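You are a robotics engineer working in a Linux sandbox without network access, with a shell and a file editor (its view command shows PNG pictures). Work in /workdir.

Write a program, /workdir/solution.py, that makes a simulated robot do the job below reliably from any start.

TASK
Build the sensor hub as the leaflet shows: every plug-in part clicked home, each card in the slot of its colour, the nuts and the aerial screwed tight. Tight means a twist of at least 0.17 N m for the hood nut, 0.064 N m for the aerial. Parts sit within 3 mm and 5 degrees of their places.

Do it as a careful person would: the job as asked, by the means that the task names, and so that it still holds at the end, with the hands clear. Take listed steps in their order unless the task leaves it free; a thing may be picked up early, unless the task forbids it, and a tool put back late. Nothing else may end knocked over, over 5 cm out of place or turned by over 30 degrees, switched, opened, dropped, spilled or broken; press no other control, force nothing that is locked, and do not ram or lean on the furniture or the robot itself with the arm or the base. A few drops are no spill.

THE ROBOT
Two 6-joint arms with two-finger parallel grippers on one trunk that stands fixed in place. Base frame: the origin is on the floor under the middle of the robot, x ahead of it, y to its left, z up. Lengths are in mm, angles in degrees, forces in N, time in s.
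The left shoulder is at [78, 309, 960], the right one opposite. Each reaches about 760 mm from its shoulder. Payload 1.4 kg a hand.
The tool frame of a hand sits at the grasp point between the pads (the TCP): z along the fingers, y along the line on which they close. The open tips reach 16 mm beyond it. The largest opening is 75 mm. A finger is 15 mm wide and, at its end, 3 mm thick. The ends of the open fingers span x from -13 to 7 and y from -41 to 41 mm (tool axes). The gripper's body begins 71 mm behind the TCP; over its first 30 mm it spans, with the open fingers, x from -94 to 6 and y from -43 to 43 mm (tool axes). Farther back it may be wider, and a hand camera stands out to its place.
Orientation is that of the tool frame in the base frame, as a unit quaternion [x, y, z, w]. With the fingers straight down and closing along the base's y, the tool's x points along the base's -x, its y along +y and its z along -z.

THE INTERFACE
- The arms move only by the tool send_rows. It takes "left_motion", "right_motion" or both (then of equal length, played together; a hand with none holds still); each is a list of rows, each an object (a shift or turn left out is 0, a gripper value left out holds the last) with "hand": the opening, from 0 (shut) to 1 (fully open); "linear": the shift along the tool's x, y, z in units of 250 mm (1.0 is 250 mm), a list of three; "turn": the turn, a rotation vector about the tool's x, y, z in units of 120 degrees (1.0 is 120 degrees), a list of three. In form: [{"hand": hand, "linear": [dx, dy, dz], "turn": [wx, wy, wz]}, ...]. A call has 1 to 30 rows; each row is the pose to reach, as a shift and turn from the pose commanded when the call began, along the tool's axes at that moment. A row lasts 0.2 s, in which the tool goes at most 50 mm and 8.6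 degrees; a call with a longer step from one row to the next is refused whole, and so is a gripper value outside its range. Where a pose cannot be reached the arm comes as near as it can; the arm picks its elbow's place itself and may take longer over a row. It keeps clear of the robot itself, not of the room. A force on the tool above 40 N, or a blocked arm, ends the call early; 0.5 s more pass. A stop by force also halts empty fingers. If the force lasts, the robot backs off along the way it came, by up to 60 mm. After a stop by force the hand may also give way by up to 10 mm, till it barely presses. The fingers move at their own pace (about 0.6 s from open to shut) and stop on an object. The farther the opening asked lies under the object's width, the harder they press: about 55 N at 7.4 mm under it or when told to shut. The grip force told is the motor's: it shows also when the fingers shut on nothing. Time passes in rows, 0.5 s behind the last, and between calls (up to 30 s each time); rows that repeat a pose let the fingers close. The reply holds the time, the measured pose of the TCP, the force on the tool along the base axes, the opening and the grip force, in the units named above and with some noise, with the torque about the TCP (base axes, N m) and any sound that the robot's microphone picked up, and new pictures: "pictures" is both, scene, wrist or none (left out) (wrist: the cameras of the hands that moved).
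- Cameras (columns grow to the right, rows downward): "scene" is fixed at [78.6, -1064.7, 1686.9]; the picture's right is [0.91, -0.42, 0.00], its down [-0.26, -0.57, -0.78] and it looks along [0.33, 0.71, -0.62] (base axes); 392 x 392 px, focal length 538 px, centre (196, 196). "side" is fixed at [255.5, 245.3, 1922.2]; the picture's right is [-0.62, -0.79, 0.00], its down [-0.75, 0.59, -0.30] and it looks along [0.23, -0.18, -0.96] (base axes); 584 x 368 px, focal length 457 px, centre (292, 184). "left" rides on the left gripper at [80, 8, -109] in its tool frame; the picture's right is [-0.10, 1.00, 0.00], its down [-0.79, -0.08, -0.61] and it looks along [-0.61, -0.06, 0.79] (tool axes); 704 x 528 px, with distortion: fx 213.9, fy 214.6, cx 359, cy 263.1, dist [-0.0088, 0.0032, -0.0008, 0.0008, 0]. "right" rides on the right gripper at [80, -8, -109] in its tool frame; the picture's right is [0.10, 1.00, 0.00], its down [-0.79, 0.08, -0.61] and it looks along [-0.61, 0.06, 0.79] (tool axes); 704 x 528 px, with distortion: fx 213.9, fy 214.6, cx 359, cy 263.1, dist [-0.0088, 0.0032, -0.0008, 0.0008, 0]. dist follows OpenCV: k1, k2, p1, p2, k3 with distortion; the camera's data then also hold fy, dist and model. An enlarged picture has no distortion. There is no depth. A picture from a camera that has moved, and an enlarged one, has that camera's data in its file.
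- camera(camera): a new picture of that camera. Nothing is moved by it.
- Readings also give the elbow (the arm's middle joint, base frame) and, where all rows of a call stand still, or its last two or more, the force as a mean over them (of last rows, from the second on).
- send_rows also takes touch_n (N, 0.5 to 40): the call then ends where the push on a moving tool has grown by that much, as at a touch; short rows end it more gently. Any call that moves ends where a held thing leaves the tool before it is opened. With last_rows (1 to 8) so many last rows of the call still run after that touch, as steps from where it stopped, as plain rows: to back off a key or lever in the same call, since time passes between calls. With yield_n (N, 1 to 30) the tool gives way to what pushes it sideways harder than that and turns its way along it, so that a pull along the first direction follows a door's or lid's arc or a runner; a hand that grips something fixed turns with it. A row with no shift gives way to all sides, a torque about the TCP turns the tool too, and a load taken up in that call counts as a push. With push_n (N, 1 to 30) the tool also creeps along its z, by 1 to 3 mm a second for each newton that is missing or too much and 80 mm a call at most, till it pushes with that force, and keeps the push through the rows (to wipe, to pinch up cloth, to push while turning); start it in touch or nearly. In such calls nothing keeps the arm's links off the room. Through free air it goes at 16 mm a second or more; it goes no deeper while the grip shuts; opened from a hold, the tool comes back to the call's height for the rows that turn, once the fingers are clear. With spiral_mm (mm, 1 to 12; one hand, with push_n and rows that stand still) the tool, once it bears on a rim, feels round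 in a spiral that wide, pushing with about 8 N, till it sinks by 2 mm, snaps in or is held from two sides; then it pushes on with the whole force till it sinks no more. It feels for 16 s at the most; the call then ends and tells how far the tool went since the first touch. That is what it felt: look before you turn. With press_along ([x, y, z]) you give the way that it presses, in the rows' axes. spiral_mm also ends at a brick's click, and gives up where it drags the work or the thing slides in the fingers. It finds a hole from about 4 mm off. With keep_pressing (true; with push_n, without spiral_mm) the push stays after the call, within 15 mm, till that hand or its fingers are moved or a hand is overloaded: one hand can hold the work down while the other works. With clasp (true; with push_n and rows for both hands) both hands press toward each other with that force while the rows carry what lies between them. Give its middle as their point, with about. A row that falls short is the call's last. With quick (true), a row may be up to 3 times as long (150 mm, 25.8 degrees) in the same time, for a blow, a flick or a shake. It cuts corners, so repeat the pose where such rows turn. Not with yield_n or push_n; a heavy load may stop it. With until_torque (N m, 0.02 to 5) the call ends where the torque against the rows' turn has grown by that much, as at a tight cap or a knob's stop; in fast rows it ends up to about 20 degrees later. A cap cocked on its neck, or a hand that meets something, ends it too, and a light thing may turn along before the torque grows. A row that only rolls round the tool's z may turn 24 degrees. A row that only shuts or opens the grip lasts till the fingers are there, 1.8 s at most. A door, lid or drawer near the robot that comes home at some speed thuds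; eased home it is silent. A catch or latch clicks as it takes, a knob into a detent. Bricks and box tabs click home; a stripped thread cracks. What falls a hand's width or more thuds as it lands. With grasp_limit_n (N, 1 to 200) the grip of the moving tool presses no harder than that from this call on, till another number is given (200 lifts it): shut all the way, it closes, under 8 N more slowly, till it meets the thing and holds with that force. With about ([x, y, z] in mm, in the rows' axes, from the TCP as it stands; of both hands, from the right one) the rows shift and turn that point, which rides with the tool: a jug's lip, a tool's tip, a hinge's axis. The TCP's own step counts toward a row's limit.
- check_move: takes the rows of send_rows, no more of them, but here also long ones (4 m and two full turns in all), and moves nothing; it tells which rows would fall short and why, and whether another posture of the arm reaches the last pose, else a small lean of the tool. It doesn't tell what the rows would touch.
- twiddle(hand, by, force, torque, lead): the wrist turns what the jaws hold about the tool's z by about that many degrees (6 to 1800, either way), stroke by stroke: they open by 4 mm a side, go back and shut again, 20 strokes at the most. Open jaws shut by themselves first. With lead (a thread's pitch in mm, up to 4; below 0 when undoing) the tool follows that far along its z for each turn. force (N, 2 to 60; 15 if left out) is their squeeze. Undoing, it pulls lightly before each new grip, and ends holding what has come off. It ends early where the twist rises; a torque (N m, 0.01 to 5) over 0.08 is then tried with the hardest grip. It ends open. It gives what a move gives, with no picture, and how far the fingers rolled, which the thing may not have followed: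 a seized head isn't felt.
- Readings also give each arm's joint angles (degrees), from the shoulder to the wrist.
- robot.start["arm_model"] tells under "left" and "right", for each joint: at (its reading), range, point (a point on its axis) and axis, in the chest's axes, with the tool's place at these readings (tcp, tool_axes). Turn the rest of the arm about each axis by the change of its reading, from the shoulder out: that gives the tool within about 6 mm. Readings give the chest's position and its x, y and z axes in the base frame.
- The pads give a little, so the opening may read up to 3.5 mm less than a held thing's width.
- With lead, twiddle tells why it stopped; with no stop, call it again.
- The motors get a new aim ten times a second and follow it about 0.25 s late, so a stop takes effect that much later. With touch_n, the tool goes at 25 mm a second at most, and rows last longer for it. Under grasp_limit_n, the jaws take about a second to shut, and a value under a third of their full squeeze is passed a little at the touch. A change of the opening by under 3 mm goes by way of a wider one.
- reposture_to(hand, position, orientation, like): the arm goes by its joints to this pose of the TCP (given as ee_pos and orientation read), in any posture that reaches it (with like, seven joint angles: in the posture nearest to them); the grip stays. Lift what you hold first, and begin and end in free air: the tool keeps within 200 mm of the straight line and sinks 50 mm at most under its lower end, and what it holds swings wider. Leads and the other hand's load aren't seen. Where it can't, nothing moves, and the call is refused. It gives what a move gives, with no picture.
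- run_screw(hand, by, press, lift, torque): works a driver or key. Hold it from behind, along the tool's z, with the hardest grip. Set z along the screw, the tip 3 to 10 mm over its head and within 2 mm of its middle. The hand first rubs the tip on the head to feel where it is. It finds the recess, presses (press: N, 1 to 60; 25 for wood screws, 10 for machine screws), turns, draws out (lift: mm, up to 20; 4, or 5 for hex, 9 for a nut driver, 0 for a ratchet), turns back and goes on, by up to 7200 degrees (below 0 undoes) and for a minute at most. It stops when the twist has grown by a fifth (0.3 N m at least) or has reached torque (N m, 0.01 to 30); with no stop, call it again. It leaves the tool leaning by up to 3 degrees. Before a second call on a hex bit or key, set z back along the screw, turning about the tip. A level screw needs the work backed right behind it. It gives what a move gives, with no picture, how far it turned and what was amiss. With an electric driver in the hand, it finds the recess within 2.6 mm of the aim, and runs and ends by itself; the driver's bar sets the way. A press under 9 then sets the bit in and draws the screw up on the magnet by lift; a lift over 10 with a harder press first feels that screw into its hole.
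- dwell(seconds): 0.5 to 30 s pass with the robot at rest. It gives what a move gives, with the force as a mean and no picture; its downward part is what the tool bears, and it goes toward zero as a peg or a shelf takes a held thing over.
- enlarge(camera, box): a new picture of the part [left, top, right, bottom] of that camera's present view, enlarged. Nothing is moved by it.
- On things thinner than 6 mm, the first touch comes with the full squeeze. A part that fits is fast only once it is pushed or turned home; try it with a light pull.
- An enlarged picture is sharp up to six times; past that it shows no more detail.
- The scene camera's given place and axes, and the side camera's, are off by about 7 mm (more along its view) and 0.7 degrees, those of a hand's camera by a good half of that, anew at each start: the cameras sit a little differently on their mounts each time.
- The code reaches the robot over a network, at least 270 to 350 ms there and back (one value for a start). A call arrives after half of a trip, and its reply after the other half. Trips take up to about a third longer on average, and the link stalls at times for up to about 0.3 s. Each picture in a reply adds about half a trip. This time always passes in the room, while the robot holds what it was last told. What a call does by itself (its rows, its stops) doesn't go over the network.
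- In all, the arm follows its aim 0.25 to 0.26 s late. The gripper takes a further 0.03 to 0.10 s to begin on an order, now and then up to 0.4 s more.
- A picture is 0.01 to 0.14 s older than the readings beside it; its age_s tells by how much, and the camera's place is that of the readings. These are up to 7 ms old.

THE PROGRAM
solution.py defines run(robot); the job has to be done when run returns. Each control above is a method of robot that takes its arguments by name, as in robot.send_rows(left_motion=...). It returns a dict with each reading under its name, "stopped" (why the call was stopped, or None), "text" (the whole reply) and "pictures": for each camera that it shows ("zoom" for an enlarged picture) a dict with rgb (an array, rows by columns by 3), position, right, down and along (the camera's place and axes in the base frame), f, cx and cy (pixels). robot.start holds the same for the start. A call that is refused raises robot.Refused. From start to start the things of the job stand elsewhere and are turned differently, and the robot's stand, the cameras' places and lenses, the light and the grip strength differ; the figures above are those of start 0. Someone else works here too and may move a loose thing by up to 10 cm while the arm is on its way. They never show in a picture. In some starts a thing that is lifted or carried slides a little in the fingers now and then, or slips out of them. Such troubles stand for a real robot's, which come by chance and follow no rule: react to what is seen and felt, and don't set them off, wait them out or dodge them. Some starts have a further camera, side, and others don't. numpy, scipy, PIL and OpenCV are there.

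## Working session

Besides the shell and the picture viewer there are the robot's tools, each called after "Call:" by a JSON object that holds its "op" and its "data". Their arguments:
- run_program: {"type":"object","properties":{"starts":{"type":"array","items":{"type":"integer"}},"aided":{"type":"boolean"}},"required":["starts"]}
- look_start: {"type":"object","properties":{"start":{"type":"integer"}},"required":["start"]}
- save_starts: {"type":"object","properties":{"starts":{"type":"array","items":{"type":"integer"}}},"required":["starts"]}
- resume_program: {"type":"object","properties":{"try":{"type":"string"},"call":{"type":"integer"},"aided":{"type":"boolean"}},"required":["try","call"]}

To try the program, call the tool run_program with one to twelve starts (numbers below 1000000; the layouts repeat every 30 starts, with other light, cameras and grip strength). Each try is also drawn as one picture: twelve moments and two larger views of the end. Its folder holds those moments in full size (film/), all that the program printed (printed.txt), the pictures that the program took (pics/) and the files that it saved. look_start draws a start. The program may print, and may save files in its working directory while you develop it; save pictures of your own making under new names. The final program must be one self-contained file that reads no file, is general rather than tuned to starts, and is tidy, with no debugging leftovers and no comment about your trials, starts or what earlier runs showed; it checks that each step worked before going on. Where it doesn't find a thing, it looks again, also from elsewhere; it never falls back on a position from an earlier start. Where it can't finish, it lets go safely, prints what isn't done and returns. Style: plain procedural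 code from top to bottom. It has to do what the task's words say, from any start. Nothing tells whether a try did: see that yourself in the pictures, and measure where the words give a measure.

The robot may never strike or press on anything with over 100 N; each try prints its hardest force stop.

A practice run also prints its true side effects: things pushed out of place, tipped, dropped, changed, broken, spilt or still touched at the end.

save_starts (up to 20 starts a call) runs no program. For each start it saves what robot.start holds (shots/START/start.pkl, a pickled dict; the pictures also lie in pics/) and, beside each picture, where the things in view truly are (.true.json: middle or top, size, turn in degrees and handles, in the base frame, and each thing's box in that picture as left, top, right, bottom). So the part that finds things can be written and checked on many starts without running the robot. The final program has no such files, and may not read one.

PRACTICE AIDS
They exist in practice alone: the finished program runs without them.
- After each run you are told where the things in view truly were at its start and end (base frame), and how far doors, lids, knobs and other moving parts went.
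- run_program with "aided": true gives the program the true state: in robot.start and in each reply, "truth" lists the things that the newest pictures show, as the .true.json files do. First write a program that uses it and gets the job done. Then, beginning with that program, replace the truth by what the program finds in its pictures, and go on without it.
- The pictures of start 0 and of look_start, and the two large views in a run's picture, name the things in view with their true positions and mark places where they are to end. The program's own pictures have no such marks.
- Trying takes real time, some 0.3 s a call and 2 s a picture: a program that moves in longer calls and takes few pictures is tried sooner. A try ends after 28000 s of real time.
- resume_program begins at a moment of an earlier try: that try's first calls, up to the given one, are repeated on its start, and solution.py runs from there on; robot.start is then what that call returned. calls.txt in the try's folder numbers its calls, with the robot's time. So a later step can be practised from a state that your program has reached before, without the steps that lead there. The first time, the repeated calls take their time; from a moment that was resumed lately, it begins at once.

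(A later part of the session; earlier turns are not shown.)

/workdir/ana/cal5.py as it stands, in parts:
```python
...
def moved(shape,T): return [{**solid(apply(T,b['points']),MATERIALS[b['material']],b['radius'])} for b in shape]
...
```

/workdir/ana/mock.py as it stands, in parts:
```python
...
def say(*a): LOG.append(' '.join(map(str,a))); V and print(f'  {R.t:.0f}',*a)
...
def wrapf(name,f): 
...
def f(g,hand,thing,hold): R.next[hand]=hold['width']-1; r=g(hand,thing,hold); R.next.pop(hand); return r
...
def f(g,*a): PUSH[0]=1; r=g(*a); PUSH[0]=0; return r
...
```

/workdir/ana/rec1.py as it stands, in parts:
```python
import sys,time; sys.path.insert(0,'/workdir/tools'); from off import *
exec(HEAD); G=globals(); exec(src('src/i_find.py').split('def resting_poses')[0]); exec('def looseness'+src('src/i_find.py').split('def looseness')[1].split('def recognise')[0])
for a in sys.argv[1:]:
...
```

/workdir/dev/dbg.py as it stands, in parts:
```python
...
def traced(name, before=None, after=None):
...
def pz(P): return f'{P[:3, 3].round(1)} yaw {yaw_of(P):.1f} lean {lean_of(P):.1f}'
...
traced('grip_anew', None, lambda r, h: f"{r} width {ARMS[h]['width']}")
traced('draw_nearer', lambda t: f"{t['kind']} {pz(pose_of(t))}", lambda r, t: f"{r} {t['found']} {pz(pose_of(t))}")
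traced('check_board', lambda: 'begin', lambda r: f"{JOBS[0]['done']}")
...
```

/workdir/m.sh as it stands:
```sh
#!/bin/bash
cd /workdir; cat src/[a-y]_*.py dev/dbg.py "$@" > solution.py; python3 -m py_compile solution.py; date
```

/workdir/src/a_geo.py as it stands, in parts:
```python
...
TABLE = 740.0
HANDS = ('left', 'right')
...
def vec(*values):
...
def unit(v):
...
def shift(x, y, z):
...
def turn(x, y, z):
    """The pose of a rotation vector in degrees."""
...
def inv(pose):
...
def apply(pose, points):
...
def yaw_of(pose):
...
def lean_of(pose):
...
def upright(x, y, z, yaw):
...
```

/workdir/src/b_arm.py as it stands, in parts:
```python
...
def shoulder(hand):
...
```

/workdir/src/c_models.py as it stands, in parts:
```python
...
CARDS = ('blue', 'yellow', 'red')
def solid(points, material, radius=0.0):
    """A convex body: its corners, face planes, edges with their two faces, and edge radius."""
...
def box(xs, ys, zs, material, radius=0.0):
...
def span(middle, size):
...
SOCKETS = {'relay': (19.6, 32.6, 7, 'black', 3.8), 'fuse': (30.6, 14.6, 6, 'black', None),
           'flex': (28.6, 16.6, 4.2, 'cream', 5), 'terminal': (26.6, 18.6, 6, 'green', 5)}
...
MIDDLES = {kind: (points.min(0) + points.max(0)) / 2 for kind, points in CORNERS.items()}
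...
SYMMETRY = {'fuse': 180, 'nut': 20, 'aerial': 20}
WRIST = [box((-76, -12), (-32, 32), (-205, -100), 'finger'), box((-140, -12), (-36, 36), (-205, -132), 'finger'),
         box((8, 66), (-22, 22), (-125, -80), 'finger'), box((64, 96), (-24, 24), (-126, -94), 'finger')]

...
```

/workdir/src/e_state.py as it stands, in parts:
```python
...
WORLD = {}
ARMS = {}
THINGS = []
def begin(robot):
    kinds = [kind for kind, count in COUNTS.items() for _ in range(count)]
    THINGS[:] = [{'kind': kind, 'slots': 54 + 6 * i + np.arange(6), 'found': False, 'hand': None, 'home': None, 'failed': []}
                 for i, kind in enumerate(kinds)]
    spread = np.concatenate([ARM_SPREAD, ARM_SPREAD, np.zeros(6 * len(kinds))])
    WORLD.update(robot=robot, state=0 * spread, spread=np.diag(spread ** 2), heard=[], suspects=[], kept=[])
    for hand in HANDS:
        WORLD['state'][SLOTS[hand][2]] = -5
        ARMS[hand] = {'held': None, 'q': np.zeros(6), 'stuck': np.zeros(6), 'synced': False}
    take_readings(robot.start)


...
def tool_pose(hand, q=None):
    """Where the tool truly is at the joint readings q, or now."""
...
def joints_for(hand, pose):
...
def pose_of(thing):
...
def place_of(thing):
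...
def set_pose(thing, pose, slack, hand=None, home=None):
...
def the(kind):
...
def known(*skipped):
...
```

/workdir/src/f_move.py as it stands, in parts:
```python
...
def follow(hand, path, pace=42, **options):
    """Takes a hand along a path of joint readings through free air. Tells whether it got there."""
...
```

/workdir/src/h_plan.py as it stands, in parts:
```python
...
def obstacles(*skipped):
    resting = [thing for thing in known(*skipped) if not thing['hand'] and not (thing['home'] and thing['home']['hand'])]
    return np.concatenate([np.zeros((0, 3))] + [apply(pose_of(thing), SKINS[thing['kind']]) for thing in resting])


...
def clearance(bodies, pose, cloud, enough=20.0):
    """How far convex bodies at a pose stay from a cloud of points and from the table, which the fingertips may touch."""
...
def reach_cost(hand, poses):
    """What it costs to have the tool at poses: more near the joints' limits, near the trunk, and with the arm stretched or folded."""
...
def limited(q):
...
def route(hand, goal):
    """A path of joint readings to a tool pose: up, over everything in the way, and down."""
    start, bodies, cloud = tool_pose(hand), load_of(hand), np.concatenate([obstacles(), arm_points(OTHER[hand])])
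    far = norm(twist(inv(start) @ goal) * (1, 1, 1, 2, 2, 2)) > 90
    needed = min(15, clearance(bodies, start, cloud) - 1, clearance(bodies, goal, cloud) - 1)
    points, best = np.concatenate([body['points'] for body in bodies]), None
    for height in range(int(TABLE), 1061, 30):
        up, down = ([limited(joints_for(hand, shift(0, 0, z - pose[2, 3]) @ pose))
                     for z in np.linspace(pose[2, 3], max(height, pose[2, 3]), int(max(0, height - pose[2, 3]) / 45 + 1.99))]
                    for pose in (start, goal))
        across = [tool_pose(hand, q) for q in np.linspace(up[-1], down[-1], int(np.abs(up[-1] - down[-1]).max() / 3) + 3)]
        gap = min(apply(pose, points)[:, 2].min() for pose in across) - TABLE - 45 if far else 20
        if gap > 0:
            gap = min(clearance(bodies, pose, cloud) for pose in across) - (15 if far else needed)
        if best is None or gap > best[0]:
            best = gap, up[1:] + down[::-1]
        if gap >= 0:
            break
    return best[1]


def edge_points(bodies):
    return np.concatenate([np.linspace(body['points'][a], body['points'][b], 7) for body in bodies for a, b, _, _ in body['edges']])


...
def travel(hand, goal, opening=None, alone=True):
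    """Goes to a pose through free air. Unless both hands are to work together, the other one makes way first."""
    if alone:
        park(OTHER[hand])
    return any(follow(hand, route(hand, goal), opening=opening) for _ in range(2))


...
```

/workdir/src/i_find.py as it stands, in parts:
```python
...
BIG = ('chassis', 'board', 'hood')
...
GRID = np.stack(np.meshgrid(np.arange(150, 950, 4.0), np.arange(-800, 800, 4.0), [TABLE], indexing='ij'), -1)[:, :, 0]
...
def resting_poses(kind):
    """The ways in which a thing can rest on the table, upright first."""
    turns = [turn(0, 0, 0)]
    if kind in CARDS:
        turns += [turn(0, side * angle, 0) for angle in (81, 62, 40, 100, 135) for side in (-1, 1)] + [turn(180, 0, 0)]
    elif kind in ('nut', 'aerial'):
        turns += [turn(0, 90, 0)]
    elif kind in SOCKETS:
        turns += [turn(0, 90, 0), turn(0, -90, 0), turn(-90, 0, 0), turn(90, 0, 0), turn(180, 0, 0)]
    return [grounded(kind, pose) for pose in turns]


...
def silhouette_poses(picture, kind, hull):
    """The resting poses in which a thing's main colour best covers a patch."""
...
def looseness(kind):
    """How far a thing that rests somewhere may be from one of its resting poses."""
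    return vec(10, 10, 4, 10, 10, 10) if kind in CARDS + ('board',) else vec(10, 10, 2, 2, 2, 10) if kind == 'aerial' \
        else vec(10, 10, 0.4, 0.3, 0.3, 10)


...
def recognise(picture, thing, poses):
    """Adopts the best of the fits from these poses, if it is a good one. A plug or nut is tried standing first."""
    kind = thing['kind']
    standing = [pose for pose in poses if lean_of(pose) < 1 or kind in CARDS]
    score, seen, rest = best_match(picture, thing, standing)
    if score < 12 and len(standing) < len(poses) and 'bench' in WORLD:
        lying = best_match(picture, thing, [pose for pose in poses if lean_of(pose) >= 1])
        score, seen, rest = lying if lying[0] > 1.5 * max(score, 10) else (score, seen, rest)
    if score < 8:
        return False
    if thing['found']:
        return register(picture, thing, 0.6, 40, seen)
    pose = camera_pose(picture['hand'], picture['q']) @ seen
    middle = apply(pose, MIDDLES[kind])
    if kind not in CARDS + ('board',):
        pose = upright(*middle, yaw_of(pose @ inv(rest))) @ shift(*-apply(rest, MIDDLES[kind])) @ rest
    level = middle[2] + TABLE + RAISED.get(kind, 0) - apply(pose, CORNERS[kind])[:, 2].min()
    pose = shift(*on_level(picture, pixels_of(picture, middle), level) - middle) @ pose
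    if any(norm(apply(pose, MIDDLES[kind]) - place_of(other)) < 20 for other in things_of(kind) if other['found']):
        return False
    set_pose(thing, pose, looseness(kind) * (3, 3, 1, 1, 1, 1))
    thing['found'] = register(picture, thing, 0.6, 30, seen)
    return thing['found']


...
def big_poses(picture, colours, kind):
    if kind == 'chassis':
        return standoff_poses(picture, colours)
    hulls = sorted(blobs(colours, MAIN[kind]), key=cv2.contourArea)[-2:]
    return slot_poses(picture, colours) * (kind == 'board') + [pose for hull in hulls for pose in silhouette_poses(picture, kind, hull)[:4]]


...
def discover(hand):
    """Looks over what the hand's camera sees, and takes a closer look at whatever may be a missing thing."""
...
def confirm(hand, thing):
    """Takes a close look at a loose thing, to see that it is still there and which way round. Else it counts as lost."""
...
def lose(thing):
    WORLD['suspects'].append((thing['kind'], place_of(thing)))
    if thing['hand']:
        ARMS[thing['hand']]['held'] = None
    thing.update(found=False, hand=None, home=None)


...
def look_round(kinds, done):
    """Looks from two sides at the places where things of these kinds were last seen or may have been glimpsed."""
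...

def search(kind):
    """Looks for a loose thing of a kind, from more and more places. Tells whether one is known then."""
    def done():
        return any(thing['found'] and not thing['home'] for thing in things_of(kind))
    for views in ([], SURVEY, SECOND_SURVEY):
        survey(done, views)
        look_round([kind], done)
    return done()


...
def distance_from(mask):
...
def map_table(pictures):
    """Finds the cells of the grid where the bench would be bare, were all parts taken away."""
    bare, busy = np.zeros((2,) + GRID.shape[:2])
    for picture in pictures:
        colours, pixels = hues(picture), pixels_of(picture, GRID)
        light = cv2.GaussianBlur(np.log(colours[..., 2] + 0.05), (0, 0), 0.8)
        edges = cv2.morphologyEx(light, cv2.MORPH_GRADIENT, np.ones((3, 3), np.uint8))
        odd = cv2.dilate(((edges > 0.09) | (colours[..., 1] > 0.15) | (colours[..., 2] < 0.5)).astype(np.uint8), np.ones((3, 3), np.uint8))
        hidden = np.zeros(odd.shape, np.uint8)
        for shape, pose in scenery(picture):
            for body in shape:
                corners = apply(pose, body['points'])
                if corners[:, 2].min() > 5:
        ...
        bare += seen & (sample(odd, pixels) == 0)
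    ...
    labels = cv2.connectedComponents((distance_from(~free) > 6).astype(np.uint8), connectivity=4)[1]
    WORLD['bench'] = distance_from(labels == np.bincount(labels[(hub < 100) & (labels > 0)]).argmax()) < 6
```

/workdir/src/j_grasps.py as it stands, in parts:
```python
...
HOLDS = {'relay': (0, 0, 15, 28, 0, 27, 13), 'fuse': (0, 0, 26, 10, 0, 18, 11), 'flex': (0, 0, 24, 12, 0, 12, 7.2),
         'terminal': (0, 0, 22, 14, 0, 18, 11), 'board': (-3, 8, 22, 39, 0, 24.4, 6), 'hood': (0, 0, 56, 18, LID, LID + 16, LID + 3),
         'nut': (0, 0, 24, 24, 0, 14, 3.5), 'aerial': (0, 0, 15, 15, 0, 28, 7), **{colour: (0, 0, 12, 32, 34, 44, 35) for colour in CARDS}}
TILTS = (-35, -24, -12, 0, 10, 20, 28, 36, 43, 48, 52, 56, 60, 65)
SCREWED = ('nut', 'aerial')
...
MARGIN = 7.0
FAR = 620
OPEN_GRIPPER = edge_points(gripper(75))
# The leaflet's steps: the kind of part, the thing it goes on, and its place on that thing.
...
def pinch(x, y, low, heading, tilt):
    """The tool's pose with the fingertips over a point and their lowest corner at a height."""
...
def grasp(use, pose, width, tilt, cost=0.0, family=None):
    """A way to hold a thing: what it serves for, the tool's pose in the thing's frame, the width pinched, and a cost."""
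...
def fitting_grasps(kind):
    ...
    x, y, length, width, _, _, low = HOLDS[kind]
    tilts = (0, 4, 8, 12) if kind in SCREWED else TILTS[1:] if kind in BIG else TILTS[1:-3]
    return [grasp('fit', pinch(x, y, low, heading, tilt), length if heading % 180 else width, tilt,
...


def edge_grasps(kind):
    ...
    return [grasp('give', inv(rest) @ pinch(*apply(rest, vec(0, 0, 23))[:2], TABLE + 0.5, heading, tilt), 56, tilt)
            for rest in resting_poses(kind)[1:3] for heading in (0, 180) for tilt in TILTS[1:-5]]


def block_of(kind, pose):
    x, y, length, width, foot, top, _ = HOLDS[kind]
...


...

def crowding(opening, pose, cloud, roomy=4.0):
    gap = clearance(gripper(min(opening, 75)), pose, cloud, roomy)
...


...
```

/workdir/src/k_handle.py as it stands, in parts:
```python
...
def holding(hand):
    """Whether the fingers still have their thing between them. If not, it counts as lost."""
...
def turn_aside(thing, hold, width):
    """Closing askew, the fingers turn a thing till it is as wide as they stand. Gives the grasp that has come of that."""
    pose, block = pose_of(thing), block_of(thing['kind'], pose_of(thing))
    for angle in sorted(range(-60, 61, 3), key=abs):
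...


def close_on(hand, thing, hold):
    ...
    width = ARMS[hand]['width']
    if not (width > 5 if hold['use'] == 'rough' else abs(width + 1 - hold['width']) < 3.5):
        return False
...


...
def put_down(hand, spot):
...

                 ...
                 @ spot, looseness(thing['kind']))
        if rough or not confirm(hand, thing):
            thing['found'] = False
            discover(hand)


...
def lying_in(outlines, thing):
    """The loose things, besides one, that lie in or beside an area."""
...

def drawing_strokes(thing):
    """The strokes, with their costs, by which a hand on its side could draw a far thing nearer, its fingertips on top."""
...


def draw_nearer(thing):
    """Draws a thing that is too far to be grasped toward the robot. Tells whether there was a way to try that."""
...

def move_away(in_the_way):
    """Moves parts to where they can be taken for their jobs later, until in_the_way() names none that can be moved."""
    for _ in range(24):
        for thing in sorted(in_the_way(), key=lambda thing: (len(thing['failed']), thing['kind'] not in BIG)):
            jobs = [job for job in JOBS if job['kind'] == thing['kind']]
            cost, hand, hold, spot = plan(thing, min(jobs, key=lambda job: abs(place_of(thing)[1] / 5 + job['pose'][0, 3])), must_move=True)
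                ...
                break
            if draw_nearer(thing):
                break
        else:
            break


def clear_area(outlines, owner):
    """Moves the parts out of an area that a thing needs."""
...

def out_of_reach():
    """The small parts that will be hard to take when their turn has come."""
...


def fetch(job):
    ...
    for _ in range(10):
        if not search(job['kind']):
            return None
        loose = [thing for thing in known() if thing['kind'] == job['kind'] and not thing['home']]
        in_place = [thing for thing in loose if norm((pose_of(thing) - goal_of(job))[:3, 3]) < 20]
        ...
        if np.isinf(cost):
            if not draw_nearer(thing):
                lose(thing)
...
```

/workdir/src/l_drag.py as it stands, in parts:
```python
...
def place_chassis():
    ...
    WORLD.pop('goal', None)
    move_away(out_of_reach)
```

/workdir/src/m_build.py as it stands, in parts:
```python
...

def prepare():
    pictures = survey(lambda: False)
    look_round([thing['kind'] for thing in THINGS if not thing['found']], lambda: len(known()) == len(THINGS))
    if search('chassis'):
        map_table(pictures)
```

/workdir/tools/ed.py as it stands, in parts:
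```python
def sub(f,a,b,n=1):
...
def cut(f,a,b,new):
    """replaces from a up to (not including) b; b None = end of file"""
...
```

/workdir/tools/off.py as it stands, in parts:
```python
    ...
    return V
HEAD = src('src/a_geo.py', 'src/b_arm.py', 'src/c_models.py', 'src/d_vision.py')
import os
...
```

```bash
cd /workdir; for r in runs/027* runs/028*; do stat -c '%w %y' $r/log.txt; grep -E "TEST|cmd|none" $r/log.txt | cut -c1-110; done
```

```text
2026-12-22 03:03:30.720142263 +0000 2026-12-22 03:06:52.968686972 +0000
[52] TEST 45 0 [ 442.9 -420.4  755.6] yaw 2.9 lean 135.0 model touches at tip height 0.0
[55]   cmd 16 tip 15.1 cam 30.1 low 15.1 tilt 44.7 F [0. 0. 2.]
[56]   cmd 12 tip 11.8 cam 26.4 low 11.8 tilt 44.8 F [ 0. -0.  2.]
[57]   cmd 8 tip 6.8 cam 21.6 low 6.8 tilt 44.7 F [-1.  0.  0.]
[58]   cmd 4 tip 3.3 cam 17.7 low 3.3 tilt 44.9 F [-2.  1.  1.]
[59]   cmd 0 tip -0.6 cam 14.5 low -0.6 tilt 44.6 F [-1. -1.  2.]
[60]   cmd -4 tip -2.8 cam 11.7 low -2.8 tilt 44.9 F [-3.  0.  5.]
[61]   cmd -8 tip -3.1 cam 9.9 low -3.1 tilt 45.5 F [-4. -0.  7.]
[62] TEST 62 0 [ 438.7 -440.   752.8] yaw 0.3 lean 118.0 model touches at tip height 27.8
[65]   cmd 44 tip 43.2 cam 15.9 low 15.9 tilt 61.8 F [0. 0. 3.]
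[66]   cmd 40 tip 41.1 cam 12.5 low 12.5 tilt 62.3 F [-2.  0.  2.]
[67]   cmd 36 tip 35.7 cam 7.7 low 7.6 tilt 62.1 F [ 1. -0.  0.]
[68]   cmd 32 tip 32.8 cam 4.4 low 4.4 tilt 62.2 F [-0. -0.  1.]
[69]   cmd 28 tip 27.4 cam -0.3 low -0.3 tilt 61.9 F [-1.  2.  1.]
[70]   cmd 24 tip 22.9 cam -4.8 low -4.9 tilt 62.0 F [-0. -0.  1.]
[71]   cmd 20 tip 21.6 cam -6.9 low -6.9 tilt 62.3 F [-1.  1.  1.]
[72]   cmd 16 tip 17.4 cam -10.5 low -10.7 tilt 62.0 F [-1. -1.  4.]
[73]   cmd 12 tip 17.2 cam -10.8 low -10.9 tilt 62.1 F [-4.  3. 10.]
[74]   cmd 8 tip 16.9 cam -11.2 low -11.3 tilt 62.1 F [-7.  2. 20.]
[75] TEST 72 0 [ 496.6 -460.1  750.7] yaw 0.4 lean 108.0 model touches at tip height 51.6
[78]   cmd 68 tip 67.0 cam 16.5 low 16.4 tilt 71.5 F [-0.  1.  1.]
[79]   cmd 64 tip 63.6 cam 11.7 low 11.7 tilt 72.1 F [ 0. -1.  2.]
[80]   cmd 60 tip 58.6 cam 7.4 low 7.3 tilt 71.8 F [0. 0. 0.]
[81]   cmd 56 tip 55.7 cam 5.0 low 4.9 tilt 71.6 F [-2. -0.  2.]
[82]   cmd 52 tip 50.7 cam 0.0 low -0.0 tilt 71.6 F [-2.  1.  1.]
[83]   cmd 48 tip 47.3 cam -3.9 low -4.0 tilt 71.8 F [-2. -0.  2.]
[84]   cmd 44 tip 46.0 cam -5.6 low -5.7 tilt 72.0 F [-3.  1.  6.]
[85]   cmd 40 tip 46.7 cam -5.9 low -6.0 tilt 72.4 F [-4.  0. 11.]
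[86]   cmd 36 tip 47.1 cam -6.0 low -6.2 tilt 72.7 F [-8.  3. 14.]
[87] none 82 0
[87] TEST 72 90 [ 696.8 -369.7  744.9] yaw 104.7 lean 108.0 model touches at tip height 35.5
[90]   cmd 51 tip 52.1 cam 86.6 low 17.2 tilt 71.6 F [-2.  1.  2.]
[91]   cmd 47 tip 46.2 cam 81.3 low 11.4 tilt 71.5 F [-2.  2.  2.]
[92]   cmd 43 tip 44.6 cam 79.4 low 9.6 tilt 71.6 F [-3.  1.  1.]
[93]   cmd 39 tip 40.9 cam 75.0 low 5.5 tilt 71.9 F [ 1. -1. -0.]
[94]   cmd 35 tip 35.0 cam 69.5 low -0.4 tilt 71.8 F [-2.  0.  2.]
[95]   cmd 31 tip 33.5 cam 67.1 low -2.4 tilt 72.2 F [ 2.  0. -0.]
[96]   cmd 27 tip 29.5 cam 62.2 low -6.5 tilt 72.3 F [-2.  1.  1.]
[97]   cmd 23 tip 25.2 cam 59.3 low -10.8 tilt 72.1 F [-2.  0.  1.]
[98]   cmd 19 tip 19.9 cam 53.2 low -15.9 tilt 72.1 F [-1.  1.  2.]
[99]   cmd 15 tip 15.0 cam 49.6 low -20.7 tilt 71.9 F [-2.  0.  2.]
[100]   cmd 11 tip 13.6 cam 47.1 low -22.0 tilt 72.0 F [-1. -0.  0.]
[101]   cmd 7 tip 13.9 cam 46.5 low -22.4 tilt 72.5 F [-4. -0.  3.]
[102]   cmd 3 tip 15.4 cam 45.1 low -22.6 tilt 73.6 F [-4.  1.  2.]
[103] TEST 72 45 [ 678.1 -328.4  749. ] yaw 63.2 lean 108.0 model touches at tip height 42.7
[106]   cmd 59 tip 59.7 cam 32.6 low 16.5 tilt 72.2 F [-2.  0.  0.]
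[107]   cmd 55 tip 56.3 cam 29.6 low 13.4 tilt 72.1 F [-4.  1.  2.]
[108]   cmd 51 tip 51.8 cam 24.3 low 8.2 tilt 72.3 F [-3.  1.  2.]
[109]   cmd 47 tip 47.3 cam 20.4 low 4.3 tilt 72.1 F [-1. -0.  1.]
[110]   cmd 43 tip 42.7 cam 15.9 low -0.3 tilt 72.1 F [-3.  0.  1.]
[111]   cmd 39 tip 38.5 cam 11.9 low -4.2 tilt 71.9 F [-2. -0.  1.]
[112]   cmd 35 tip 34.7 cam 7.9 low -8.2 tilt 72.1 F [-3. -0.  0.]
[113]   cmd 31 tip 32.3 cam 4.8 low -11.3 tilt 72.3 F [-4.  1.  3.]
[114]   cmd 27 tip 31.4 cam 4.7 low -11.5 tilt 72.1 F [-2. -1.  2.]
[115]   cmd 23 tip 32.6 cam 4.7 low -11.5 tilt 72.7 F [-5.  0.  5.]
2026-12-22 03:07:42.036150924 +0000 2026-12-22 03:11:36.829120484 +0000
[53] TEST 45 0 [443.1 538.6 755.6] yaw 11.6 lean 135.0 model touches at tip height 0.0
[57]   cmd 16 tip 15.7 cam 30.1 low 15.6 tilt 44.9 F [ 0. -0.  1.]
[58]   cmd 12 tip 10.3 cam 25.3 low 10.3 tilt 44.6 F [ 0. -0.  2.]
[59]   cmd 8 tip 8.2 cam 22.7 low 8.1 tilt 44.8 F [-1. -1.  1.]
[60]   cmd 4 tip 4.8 cam 19.0 low 4.8 tilt 45.0 F [ 0. -1.  1.]
[61]   cmd 0 tip -0.1 cam 13.7 low -0.1 tilt 45.2 F [-0.  0.  2.]
[62]   cmd -4 tip 0.0 cam 13.5 low 0.0 tilt 45.3 F [-4. -2.  4.]
[63]   cmd -8 tip -0.5 cam 12.9 low -0.5 tilt 45.3 F [-6. -3.  8.]
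[64] TEST 62 0 [438.9 537.7 752.8] yaw 11.6 lean 118.0 model touches at tip height 27.8
[67]   cmd 44 tip 43.0 cam 16.3 low 16.2 tilt 61.6 F [0. 0. 2.]
[68]   cmd 40 tip 39.3 cam 12.6 low 12.5 tilt 61.5 F [-0. -1.  1.]
[69]   cmd 36 tip 35.1 cam 7.8 low 7.8 tilt 61.8 F [ 0. -1.  1.]
[70]   cmd 32 tip 30.6 cam 3.9 low 3.9 tilt 61.6 F [-1. -1.  2.]
[71]   cmd 28 tip 26.9 cam -0.4 low -0.5 tilt 61.8 F [-2.  0.  1.]
[72]   cmd 24 tip 24.3 cam -3.0 low -3.1 tilt 61.8 F [-0. -2.  2.]
[73]   cmd 20 tip 20.3 cam -7.3 low -7.4 tilt 61.9 F [-2. -0.  1.]
[74]   cmd 16 tip 19.4 cam -8.4 low -8.5 tilt 62.0 F [-3. -2.  7.]
[75]   cmd 12 tip 18.9 cam -8.8 low -8.8 tilt 61.9 F [-4. -2.  9.]
[76]   cmd 8 tip 18.2 cam -9.4 low -9.5 tilt 61.9 F [-6. -4. 17.]
[77] TEST 72 0 [476.8 537.9 750.7] yaw 9.2 lean 108.0 model touches at tip height 51.6
[80]   cmd 68 tip 66.8 cam 15.1 low 15.1 tilt 72.0 F [ 0. -0.  1.]
[81]   cmd 64 tip 62.8 cam 11.4 low 11.4 tilt 71.9 F [-2. -1.  4.]
[82]   cmd 60 tip 60.3 cam 8.7 low 8.7 tilt 72.0 F [-1. -1.  2.]
[83]   cmd 56 tip 56.9 cam 5.5 low 5.4 tilt 71.9 F [-2. -0.  1.]
[84]   cmd 52 tip 52.9 cam 1.1 low 1.0 tilt 72.1 F [-1. -2.  2.]
[85]   cmd 48 tip 48.2 cam -3.4 low -3.5 tilt 72.0 F [-2. -0.  2.]
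[86]   cmd 44 tip 47.8 cam -3.9 low -3.9 tilt 72.0 F [-4. -3.  9.]
[87]   cmd 40 tip 47.6 cam -4.2 low -4.2 tilt 72.1 F [-7. -2. 12.]
[88]   cmd 36 tip 47.0 cam -4.6 low -4.7 tilt 72.0 F [-8. -5. 18.]
[89] none 82 0
[89] TEST 72 90 [504.3 524.7 744.9] yaw 138.1 lean 108.0 model touches at tip height 35.5
[92]   cmd 51 tip 51.3 cam 85.2 low 15.6 tilt 72.1 F [-2. -1.  2.]
[93]   cmd 47 tip 48.0 cam 81.7 low 12.5 tilt 72.0 F [-1.  1.  1.]
[94]   cmd 43 tip 43.5 cam 77.7 low 8.0 tilt 71.9 F [-2. -0.  2.]
[95]   cmd 39 tip 40.2 cam 73.3 low 4.3 tilt 72.3 F [-1. -1.  3.]
[96]   cmd 35 tip 36.2 cam 69.9 low 0.6 tilt 72.0 F [-1. -1.  3.]
[97]   cmd 31 tip 31.9 cam 66.2 low -3.6 tilt 71.9 F [-2.  1.  2.]
[98]   cmd 27 tip 27.3 cam 62.2 low -8.0 tilt 71.7 F [-0. -1.  1.]
[99]   cmd 23 tip 24.1 cam 58.6 low -11.3 tilt 71.8 F [-1.  0.  2.]
[100]   cmd 19 tip 19.3 cam 53.7 low -16.2 tilt 71.9 F [-1. -0.  1.]
[101]   cmd 15 tip 15.3 cam 49.4 low -20.2 tilt 72.0 F [-1. -0.  1.]
[102]   cmd 11 tip 11.7 cam 45.2 low -24.0 tilt 72.1 F [-0. -1.  2.]
[103]   cmd 7 tip 12.1 cam 44.0 low -24.6 tilt 72.7 F [-1. -1.  2.]
[104]   cmd 3 tip 11.8 cam 41.9 low -25.7 tilt 73.3 F [-1.  0.  3.]
[105] TEST 72 45 [519.5 529.9 749. ] yaw 72.1 lean 108.0 model touches at tip height 42.7
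[108]   cmd 59 tip 58.7 cam 32.8 low 16.6 tilt 71.7 F [-1. -2.  2.]
[109]   cmd 55 tip 53.4 cam 27.8 low 11.7 tilt 71.5 F [0. 0. 2.]
[110]   cmd 51 tip 49.8 cam 24.0 low 7.9 tilt 71.7 F [-1. -0.  2.]
[111]   cmd 47 tip 46.6 cam 20.5 low 4.4 tilt 71.7 F [-1. -0.  2.]
[112]   cmd 43 tip 42.6 cam 16.1 low -0.1 tilt 72.1 F [-1. -2.  1.]
[113]   cmd 39 tip 39.8 cam 12.9 low -3.2 tilt 72.1 F [-0. -0.  2.]
[114]   cmd 35 tip 33.5 cam 7.0 low -9.2 tilt 72.1 F [-0. -1.  2.]
[115]   cmd 31 tip 30.5 cam 3.4 low -12.7 tilt 72.2 F [ 0. -1.  1.]
[116]   cmd 27 tip 26.8 cam 0.3 low -15.9 tilt 72.0 F [-1.  0.  3.]
[117]   cmd 23 tip 24.3 cam -2.7 low -18.7 tilt 72.1 F [-1. -1.  1.]
[118]   cmd 19 tip 20.7 cam -6.1 low -22.3 tilt 72.2 F [-2. -1.  3.]
[119]   cmd 15 tip 22.5 cam -6.1 low -22.4 tilt 73.0 F [-2. -1.  4.]
[120]   cmd 11 tip 22.7 cam -6.2 low -22.8 tilt 73.7 F [-0. -3.  5.]
```

```bash
cd /workdir; cat tools/ed.py; cat mk.sh; cat > /tmp/e2.py <<'E'
exec(open('/workdir/tools/ed.py').read())
sub('src/c_models.py', "box((64, 96), (-24, 24), (-126, -94), 'finger')]",
    "\n         solid([(x, y, z) for x, z in ((64, -94), (84, -94), (100, -119), (64, -128)) for y in (-24, 24)], 'finger')]")
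sub('src/c_models.py', "'finger'), \n", "'finger'),\n")
# leaflet
sub('src/i_find.py', """    WORLD['bench'] = distance_from(labels == np.bincount(labels[(hub < 100) & (labels > 0)]).argmax()) < 6
""", """    WORLD['bench'] = distance_from(labels == np.bincount(labels[(hub < 100) & (labels > 0)]).argmax()) < 6
    behind = np.flatnonzero(np.abs(GRID[0, :, 1] - place_of(the('chassis'))[1]) < 250)[::2]
    foot = GRID[-1 - WORLD['bench'][::-1, behind].argmax(0), behind]
    WORLD['leaflet'] = np.concatenate([foot + (4 + height / 4, 0, height) for height in range(0, 320, 10)])
""")
sub('src/i_find.py', '"""Finds the cells of the grid where the bench would be bare, were all parts taken away."""',
    '"""Finds the cells of the grid where the bench would be bare, were all parts taken away, and the leaflet that leans behind them."""')
sub('src/e_state.py', "suspects=[], kept=[])", "suspects=[], kept=[], leaflet=np.zeros((0, 3)))")
sub('src/h_plan.py', "np.concatenate([np.zeros((0, 3))] + [apply(pose_of(thing)", "np.concatenate([WORLD['leaflet']] + [apply(pose_of(thing)")
cut('src/h_plan.py', "    for height in range(int(TABLE), 1061, 30):", "def edge_points", """    for height, inward in itertools.product(range(int(TABLE), 1061, 30), (0, 70, 140)[:1 + 2 * far]):
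        up, down = ([limited(joints_for(hand, shift(0, 0, z - pose[2, 3]) @ pose))
                     for z in np.linspace(pose[2, 3], max(height, pose[2, 3]), int(max(0, height - pose[2, 3]) / 45 + 1.99))]
                    for pose in (start, goal))
        middle = tool_pose(hand, (up[-1] + down[-1]) / 2)
        middle = shift(*inward * unit((shoulder(hand) - middle)[:3, 3] * (1, 1, 0))) @ middle
        if inward and reach_cost(hand, middle) > 6:
            continue
        stops = [up[-1]] + [joints_for(hand, middle)] * (inward > 0) + [down[-1]]
        across = [tool_pose(hand, q) for a, b in zip(stops, stops[1:]) for q in np.linspace(a, b, int(np.abs(a - b).max() / 3) + 3)]
        gap = min(apply(pose, points)[:, 2].min() for pose in across) - TABLE - 45 if far else 20
        if gap > 0:
            gap = min(clearance(bodies, pose, cloud) for pose in across) - (15 if far else needed)
        if best is None or gap > best[0] + 1:
            best = gap, up[1:] + stops[1:-1] + down[::-1]
        if best[0] > -1:
            break
    return best[1]


""")
sub('src/h_plan.py', '"""A path of joint readings to a tool pose: up, over everything in the way, and down."""',
    '"""A path of joint readings to a tool pose: up, over or past everything in the way, and down."""')
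sub('src/h_plan.py', "    return any(follow(hand, route(hand, goal), opening=opening) for _ in range(2))\n",
    "    if not follow(hand, route(hand, goal), opening=opening):\n        holding(hand)\n        follow(hand, route(hand, goal), opening=opening)\n")
# hood on its side
sub('src/i_find.py', "    elif kind in SOCKETS:\n        turns +=", "    elif kind == 'hood':\n        turns += [turn(-90, 0, 0), turn(90, 0, 0)]\n    elif kind in SOCKETS:\n        turns +=")
sub('src/i_find.py', "silhouette_poses(picture, kind, hull)[:4]]", "silhouette_poses(picture, kind, hull)[:6]]")
sub('src/i_find.py', "if kind in CARDS + ('board',) else vec(10, 10, 2", "if kind in CARDS + BIG[1:] else vec(10, 10, 2")
sub('src/i_find.py', "    if kind not in CARDS + ('board',):\n        pose = upright", "    if kind not in CARDS + BIG[1:]:\n        pose = upright")
# lost things
sub('src/i_find.py', "    WORLD['suspects'].append((thing['kind'], place_of(thing)))\n", "    WORLD['suspects'].append((thing['kind'], place_of(thing)))\n    WORLD['lost'] = True\n")
sub('src/i_find.py', "def search(kind):", '''def look_for_lost():
    """If something has gone missing, looks for it before anything is put on top of it."""
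    if WORLD.pop('lost', False):
        look_round([thing['kind'] for thing in THINGS if not thing['found']], lambda: len(known()) == len(THINGS))


def search(kind):''')
sub('src/e_state.py', "suspects=[], kept=[],", "suspects=[], lost=True, kept=[],")
sub('src/m_build.py', "    look_round([thing['kind'] for thing in THINGS if not thing['found']], lambda: len(known()) == len(THINGS))\n", "    look_for_lost()\n") if 'def prepare' in open('src/m_build.py').read() else sub('src/n_main.py', "    look_round([thing['kind'] for thing in THINGS if not thing['found']], lambda: len(known()) == len(THINGS))\n", "    look_for_lost()\n")
sub('src/k_handle.py', """        if rough or not confirm(hand, thing):
            thing['found'] = False
            discover(hand)
""", """        if rough and thing['kind'] not in SCREWED:
            lose(thing)
        if not (thing['found'] and confirm(hand, thing)):
            discover(hand)
""")
cut('src/k_handle.py', "def drawing_strokes(thing):", "def move_away(", "")
sub('src/k_handle.py', "    for _ in range(24):\n", "    for _ in range(24):\n        look_for_lost()\n")
sub('src/k_handle.py', "            if draw_nearer(thing):\n                break\n", "")
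sub('src/k_handle.py', "def out_of_reach():", '''def make_way(thing):
    """Moves the parts that lie beside a thing, or between it and the nearer arm. Tells whether any was moved."""
    way = min(((shoulder(hand)[:3, 3] - place_of(thing)) * (1, 1, 0) for hand in HANDS), key=norm)
    lane = [apply(upright(*place_of(thing), np.degrees(np.arctan2(way[1], way[0]))), box((-25, 160), (-30, 30), (0, 1), 'table')['points'])]
    before = len(lying_in(lane, thing))
    clear_area(lane, thing)
    return len(lying_in(lane, thing)) < before


def out_of_reach():''')
sub('src/k_handle.py', "        if not search(job['kind']):\n            return None\n", "        look_for_lost()\n        if not search(job['kind']):\n            return None\n")
sub('src/k_handle.py', "if not draw_nearer(thing):", "if not make_way(thing):")
sub('src/l_drag.py', "    move_away(out_of_reach)", "    move_away(out_of_reach)\n    if any([make_way(thing) for thing in out_of_reach()]):\n        move_away(out_of_reach)")
sub('src/j_grasps.py', "FAR = 620\n", "")
sub('src/j_grasps.py', "TILTS = (-35, -24, -12, 0, 10, 20, 28, 36, 43, 48, 52, 56, 60, 65)", "LEAD_END = (-5.5, 0, 9.7, 3.8, 30.7, 37.4, 31)\nTILTS = (-35, -24, -12, 0, 10, 20, 28, 36, 43, 48, 52, 55, 57, 59, 62, 66)")
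sub('src/j_grasps.py', "TILTS[1:] if kind in BIG else TILTS[1:-3]", "TILTS[1:] if kind in BIG else TILTS[1:-4]")
sub('src/j_grasps.py', "for tilt in TILTS[1:-5]]", "for tilt in TILTS[1:-7]]")
cut('src/j_grasps.py', "def block_of(kind, pose):", "def crowding(", '''def block_of(hold, pose):
    x, y, length, width, foot, top, _ = hold
    return apply(pose, np.array(list(itertools.product(span(x, length), span(y, width), (foot, top)))))


def carrying_grasps(kind, pose, step):
    """The grasps from above on a thing in any pose. A rough one is askew, and turns the thing as it closes.

    To reach far, the hand leans till its camera all but touches the bench, and nips a near edge or the end of a lead."""
    grasps, ground = [], apply(pose, MIDDLES[kind] * (1, 1, 0))[2] if lean_of(pose) < 20 and kind == 'board' else TABLE
    level = pose[:3, np.argmin(np.abs(pose[2, :3]) + (0.1, 0, 0.2))]
    for hold in [HOLDS[kind]] + [LEAD_END] * (kind == 'flex' and lean_of(pose) < 20):
        x, y, _, width, foot, top, low = hold
        block, middle = block_of(hold, pose), apply(pose, vec(x, y, 0.4 * foot + 0.6 * top))
        low = max(TABLE + 1.5, block[:, 2].max() - (4.5 if kind in CARDS else max(top - low, 9)))
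        for angle, tilt in itertools.product(range(0, 360, step), TILTS[-3:] if hold is LEAD_END else TILTS):
            heading = np.degrees(np.arctan2(level[1], level[0])) + angle
            ahead = turn(0, 0, heading)[:3, 0]
            height = max(low, min(ground + 3 + 2.9 * (tilt - 55), block[:, 2].max() - (7 if kind in BIG else 4.5)))
            near = np.sort((block - middle) @ ahead)[3] + 4
            for back in [0] + [near] * (tilt > 55 and near < -2 and kind not in BIG + SCREWED):
                tool, extra = pinch(*(middle + back * ahead)[:2], height, heading, tilt), 4 * (back < 0) + 4 * (hold is LEAD_END)
                if kind in SCREWED and lean_of(pose) < 45:
                    grasps.append(grasp('rough', inv(pose) @ tool, width, tilt, 0, tilt))
                elif (across := np.ptp(block @ tool[:3, 1])) < 62:
                    grasps.append(grasp('rough' if angle % 90 or extra else 'carry', inv(pose) @ tool, across, tilt, 0.5 + 4 * (angle % 90 > 0) + extra, tilt))
    return grasps


''')
sub('src/k_handle.py', "block_of(thing['kind'], pose_of(thing))", "block_of(HOLDS[thing['kind']], pose_of(thing))")
sub('src/k_handle.py', "(width > 5 if hold['use']", "(width > (1.5 if thing['kind'] == 'flex' else 5) if hold['use']")
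sub('dev/dbg.py', """traced('draw_nearer', lambda t: f"{t['kind']} {pz(pose_of(t))}", lambda r, t: f"{r} {t['found']} {pz(pose_of(t))}")""", """traced('make_way', lambda t: f"{t['kind']} {pz(pose_of(t))}", lambda r, t: f"{r}")""")
E
python3 /tmp/e2.py; cat ana/mock.py | head -120
```

```text
def sub(f,a,b,n=1):
    f='/workdir/'+f; s=open(f).read(); assert a in s,(f,a); open(f,'w').write(s.replace(a,b) if n==0 else s.replace(a,b,n))
def cut(f,a,b,new):
    """replaces from a up to (not including) b; b None = end of file"""
    f='/workdir/'+f; s=open(f).read(); i=s.index(a); j=len(s) if b is None else s.index(b,i+1); open(f,'w').write(s[:i]+new+s[j:])
#!/bin/bash
# mk.sh [layouts...] : mock on layouts
cd /workdir; export OMP_NUM_THREADS=1 OPENBLAS_NUM_THREADS=1
S=(024_60 025_181 025_212 025_183 025_214 025_245 023_126 023_127 025_218 025_249 025_190 025_221 025_252 023_73 024_74 025_195 025_256 023_77 024_168 024_169)
L="$@"; [ -z "$L" ] && L=$(seq 0 19); mkdir -p /tmp/mk
for l in $L; do echo "$l ${S[$l]}"; done | xargs -P2 -L1 bash -c 'python3 ana/mock.py $MF $1 > /tmp/mk/$0.txt 2>&1'
for l in $L; do echo -n "L$l "; tail -n ${T:-1} /tmp/mk/$l.txt | sed -E 's/terminal/T/g; s/relay/R/g; s/flex/X/g; s/fuse/U/g; s/0[0-9]+_start//; s/ calls [0-9]+ pics [0-9]+//' ; done
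# kinematic dry run of the whole program from a surveyed state: ana/mock.py run...
import sys,time; sys.path.insert(0,'/workdir/tools'); from off import *
exec(src(*sorted(f[9:] for f in glob.glob('/workdir/src/[a-y]_*.py'))))
V='-v' in sys.argv
class Fake:
    Refused=type('Refused',(Exception,),{})
    def __init__(s): s.q={h:ARMS[h]['q'].copy() for h in HANDS}; s.w={h:75 for h in HANDS}; s.t=0; s.n=0; s.pics=0; s.next={}; s.worst=(99,'')
    def reply(s,text=''):
        s.n+=1; s.t+=.85; r={'text':text,'stopped':None}
        for h in HANDS: r.update({h+'_ee_pos':apply(shoulder(h),chain(h,s.q[h])[:3,3]),h+'_joint angles':np.insert(s.q[h],2,0),h+'_grip_width':s.w[h]})
        return r
    def reposture_to(s,**k): return s.reply()
    def twiddle(s,hand,**k): s.t+=60; return s.reply('the twist rose')
    def send_rows(s,**k):
        for h in HANDS:
            rows=k.get(h+'_motion')
            if rows:
                assert len(rows)<=30; n=len(rows); last=np.eye(4)
                for r in rows:
                    P=from_twist(np.r_[np.array(r.get('linear',(0,0,0)))*250,np.array(r.get('turn',(0,0,0)))*120]); d=twist(inv(last)@P); last=P
                    assert k.get('quick') or norm(d[:3])<=50 and norm(d[3:])<=8.6,d
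                    if 'hand' in r: s.w[h]=r['hand']*75 if r['hand']>0 else s.next.get(h,10)
                if 'linear' in rows[0] and not PUSH[0]: s.q[h]=np.clip(NEXTQ.pop(h,ARMS[h]['aim']),LOWEST,HIGHEST)
        s.t+=.2*n; return s.reply('heard: snap' if PUSH[0] else '')
PUSH=[0]; LOG=[]
def say(*a): LOG.append(' '.join(map(str,a))); V and print(f'  {R.t:.0f}',*a)
def snap(hand,p,m=0): R.pics+=1; R.t+=.8; return {}
def register(*a,**k): return True
def confirm(h,t): R.pics+=1; return True
def discover(h):
    R.pics+=1
    for t in THINGS: t['found']='anchor' in t
def survey(done,views=None): return []
def look_round(*a): pass
def wrapf(name,f): 
    g=globals()[name]; globals()[name]=lambda *a,**k: f(g,*a,**k)
def f(g,hand,thing,hold): R.next[hand]=hold['width']-1; r=g(hand,thing,hold); R.next.pop(hand); return r
wrapf('close_on',f)
def f(g,*a): PUSH[0]=1; r=g(*a); PUSH[0]=0; return r
wrapf('push_home',f)
def f(g,hand,pose,*a,**k): r=g(hand,pose,*a,**k); R.q[hand]=np.clip(joints_for(hand,pose),LOWEST,HIGHEST); take_readings(R.reply()); return r
wrapf('bear',f)
def f(g,hand,path,*a,**k): NEXTQ[hand]=path[-1]; return g(hand,path,*a,**k)
NEXTQ={}
wrapf('leading',f)
def f(g,hand,job,tool):
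    c=g(hand,job,tool); k=job['kind']; gap=min(clearance(gripper(ARMS[hand]['width']),tool(RIMS[k][0]-1,leaning(k,c[0],o)),obstacles(),5) for o in (0,3.5)); gap<2.5 and say(f'gap{gap:.1f}'); return c
wrapf('roomy_corners',f)
def is_caught(*a): R.t+=6; return True
def doubt_of(t): return 1
def feel_bench(*a): R.t+=4; return True
def stays_on(*a): return True
def f(g,hand,job): r=turning_range(hand,goal_of(job),inv(own_pose(ARMS[hand]['held']))); say(f'S{np.ptp(r) if len(r) else 0}'); R.t+=150; return True
wrapf('screw_home',f)
def tl(P): return f"{180-lean_of(P):.0f}"
def f(g,hand,thing,hold):
    P=pose_of(thing)@hold['pose']; say(f"{thing['kind']}:{hand[0]}{hold['use'][0]}{tl(P)}/{hold['width']:.0f}"+(f" at {place_of(thing).round()} open {hold['opening']-hold['width']:.0f} q {joints_for(hand,P).round()}" if V else '')); return g(hand,thing,hold)
wrapf('pick',f)
def f(g,hand,spot): say('>'+(f'{spot[:2,3].round()} {joints_for(hand,spot@inv(own_pose(ARMS[hand]["held"]))).round()}' if V else '')); return g(hand,spot)
wrapf('put_down',f)
def f(g,giver,job):
    r=g(giver,job); say(f"H{'' if r else 'FAIL'}{tl(inv(own_pose(the(job['kind']))))}/{ARMS[OTHER[giver]].get('hold',{}).get('width')}"); return r
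wrapf('hand_over',f)
def f(g,way): a=pose_of(the('chassis')); g(way); b=pose_of(the('chassis')); say(f"DRAG{a[:2,3].round()}{yaw_of(a):.0f}>{b[:2,3].round()}{yaw_of(b):.0f}({hub_cost(*b[:2,3],yaw_of(b)):.1f})")
wrapf('drag',f)
def f(g,hand,goal):
    path=g(hand,goal); qs=np.concatenate([np.linspace(a,b,8) for a,b in zip([ARMS[hand]['q']]+path,path)]); cloud=np.concatenate([obstacles(),arm_points(OTHER[hand])]); L=load_of(hand)
    gap=min(clearance(L,tool_pose(hand,q),cloud,10) for q in qs[::2]) if '-c' in sys.argv else 9
    if gap<2: say(f'!route{gap:.0f}')
    return path
wrapf('route',f)
def f(g,*a,**k): r=g(*a,**k); r is None and say('!noview'); return r
wrapf('viewpoint',f)
def f(g,thing,job,must_move=False):
    r=g(thing,job,must_move)
    if np.isinf(r[0]):
        k=thing['kind']; gr=fitting_grasps(k)+(edge_grasps(k) if k in CARDS else []); car=carrying_grasps(k,pose_of(thing),15); T=pose_of(thing)@np.array([e['pose'] for e in car])
        (job['kind'] in BIG or V) and say(f"INF[{k}{place_of(thing).round().astype(int)} lean{lean_of(pose_of(thing)):.0f} fit{fitting_costs(job,gr).min(1).round(1)} pick{picking_costs(thing,gr,obstacles()).min(1).round(1)} carry{picking_costs(thing,car,obstacles()).min(1).round(1)} reach{vec(*[approach_cost(h,T).min() for h in HANDS]).round(1)}]")
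        pickle.dump(({k:v for k,v in WORLD.items() if k!='robot'},ARMS,THINGS,[j['done'] for j in JOBS],[t is thing for t in THINGS].index(True),[j is job for j in JOBS].index(True)),open(f'/tmp/mk/inf_{run[9:]}_{k}.pkl','wb'))
    return r
wrapf('plan',f)
def f(g,thing): a=place_of(thing); r=g(thing); say(f"DRAW{thing['kind']}{r}{(place_of(thing)-a)[:2].round()}"); return r
wrapf('draw_nearer',f)
def f(g): r=g(); r and say('FAR',*[t['kind'] for t in r]); return r
wrapf('out_of_reach',f)
for run in [a for a in sys.argv[1:] if a[0]!='-']:
    run=run.replace('_','_start'); w,a,t,_=pickle.load(open(sorted(glob.glob(f'/workdir/runs/{run}/ck_[rs][eu]*.pkl'))[0],'rb'))
    WORLD.clear(); WORLD.update(w,kept=[]); ARMS.update(a); THINGS[:]=t; LOG.clear(); t0=time.time()
    for h in HANDS: ARMS[h].update(q=joints_for(h,PARKED[h]),synced=False,width=75,stuck=np.zeros(6))
    for j in JOBS: j.update(done=False,failed=[])
    for th in THINGS: th['home']=None
    R=WORLD['robot']=Fake(); place_chassis()
    for job in JOBS:
        do_job(job)
        if not job['done']: say('NOT:'+job['kind']+('' if all('anchor' in t for t in things_of(job['kind'])) else '(unseen)'))
        if not job['done'] and job['kind'] in BIG: ARMS['left']['held']=None; set_pose(the(job['kind']),goal_of(job),np.zeros(6),home=the(job['base']))
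    print(run,f'cpu {time.time()-t0:.0f} time {R.t:.0f} calls {R.n} pics {R.pics}',' '.join(LOG) if not V else '')
```

```bash
cd /workdir; python3 - <<'E'
exec(open('/workdir/tools/ed.py').read())
sub('ana/mock.py', """def f(g,thing): a=place_of(thing); r=g(thing); say(f"DRAW{thing['kind']}{r}{(place_of(thing)-a)[:2].round()}"); return r
wrapf('draw_nearer',f)""", """def f(g,thing): r=g(thing); say(f"WAY{thing['kind']}{r}"); return r
wrapf('make_way',f)""")
sub('ana/mock.py', "    for h in HANDS: ARMS[h].update(q=joints_for", """    behind = np.flatnonzero(np.abs(GRID[0, :, 1] - place_of(the('chassis'))[1]) < 250)[::2]
    foot = GRID[-1 - WORLD['bench'][::-1, behind].argmax(0), behind]
    WORLD['leaflet'] = np.concatenate([foot + (4 + height / 4, 0, height) for height in range(0, 320, 10)])
    if '-side' in sys.argv: set_pose(the('hood'), upright(*place_of(the('hood'))[:2] - (90, 0), 0, yaw_of(pose_of(the('hood')))) @ resting_poses('hood')[1 + ('-2' in sys.argv)], np.zeros(6))
    for h in HANDS: ARMS[h].update(q=joints_for""")
E
time MF=-c ./mk.sh 9 18 19 0 14 13 | cut -c1-1100
```

```text
L9 TypeError: can't multiply sequence by non-int of type 'numpy.bool'
L18 TypeError: can't multiply sequence by non-int of type 'numpy.bool'
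L19 TypeError: can't multiply sequence by non-int of type 'numpy.bool'
L0 TypeError: can't multiply sequence by non-int of type 'numpy.bool'
L14 TypeError: can't multiply sequence by non-int of type 'numpy.bool'
L13 TypeError: can't multiply sequence by non-int of type 'numpy.bool'
real	0m8.766s
user	0m14.592s
sys	0m0.735s
```

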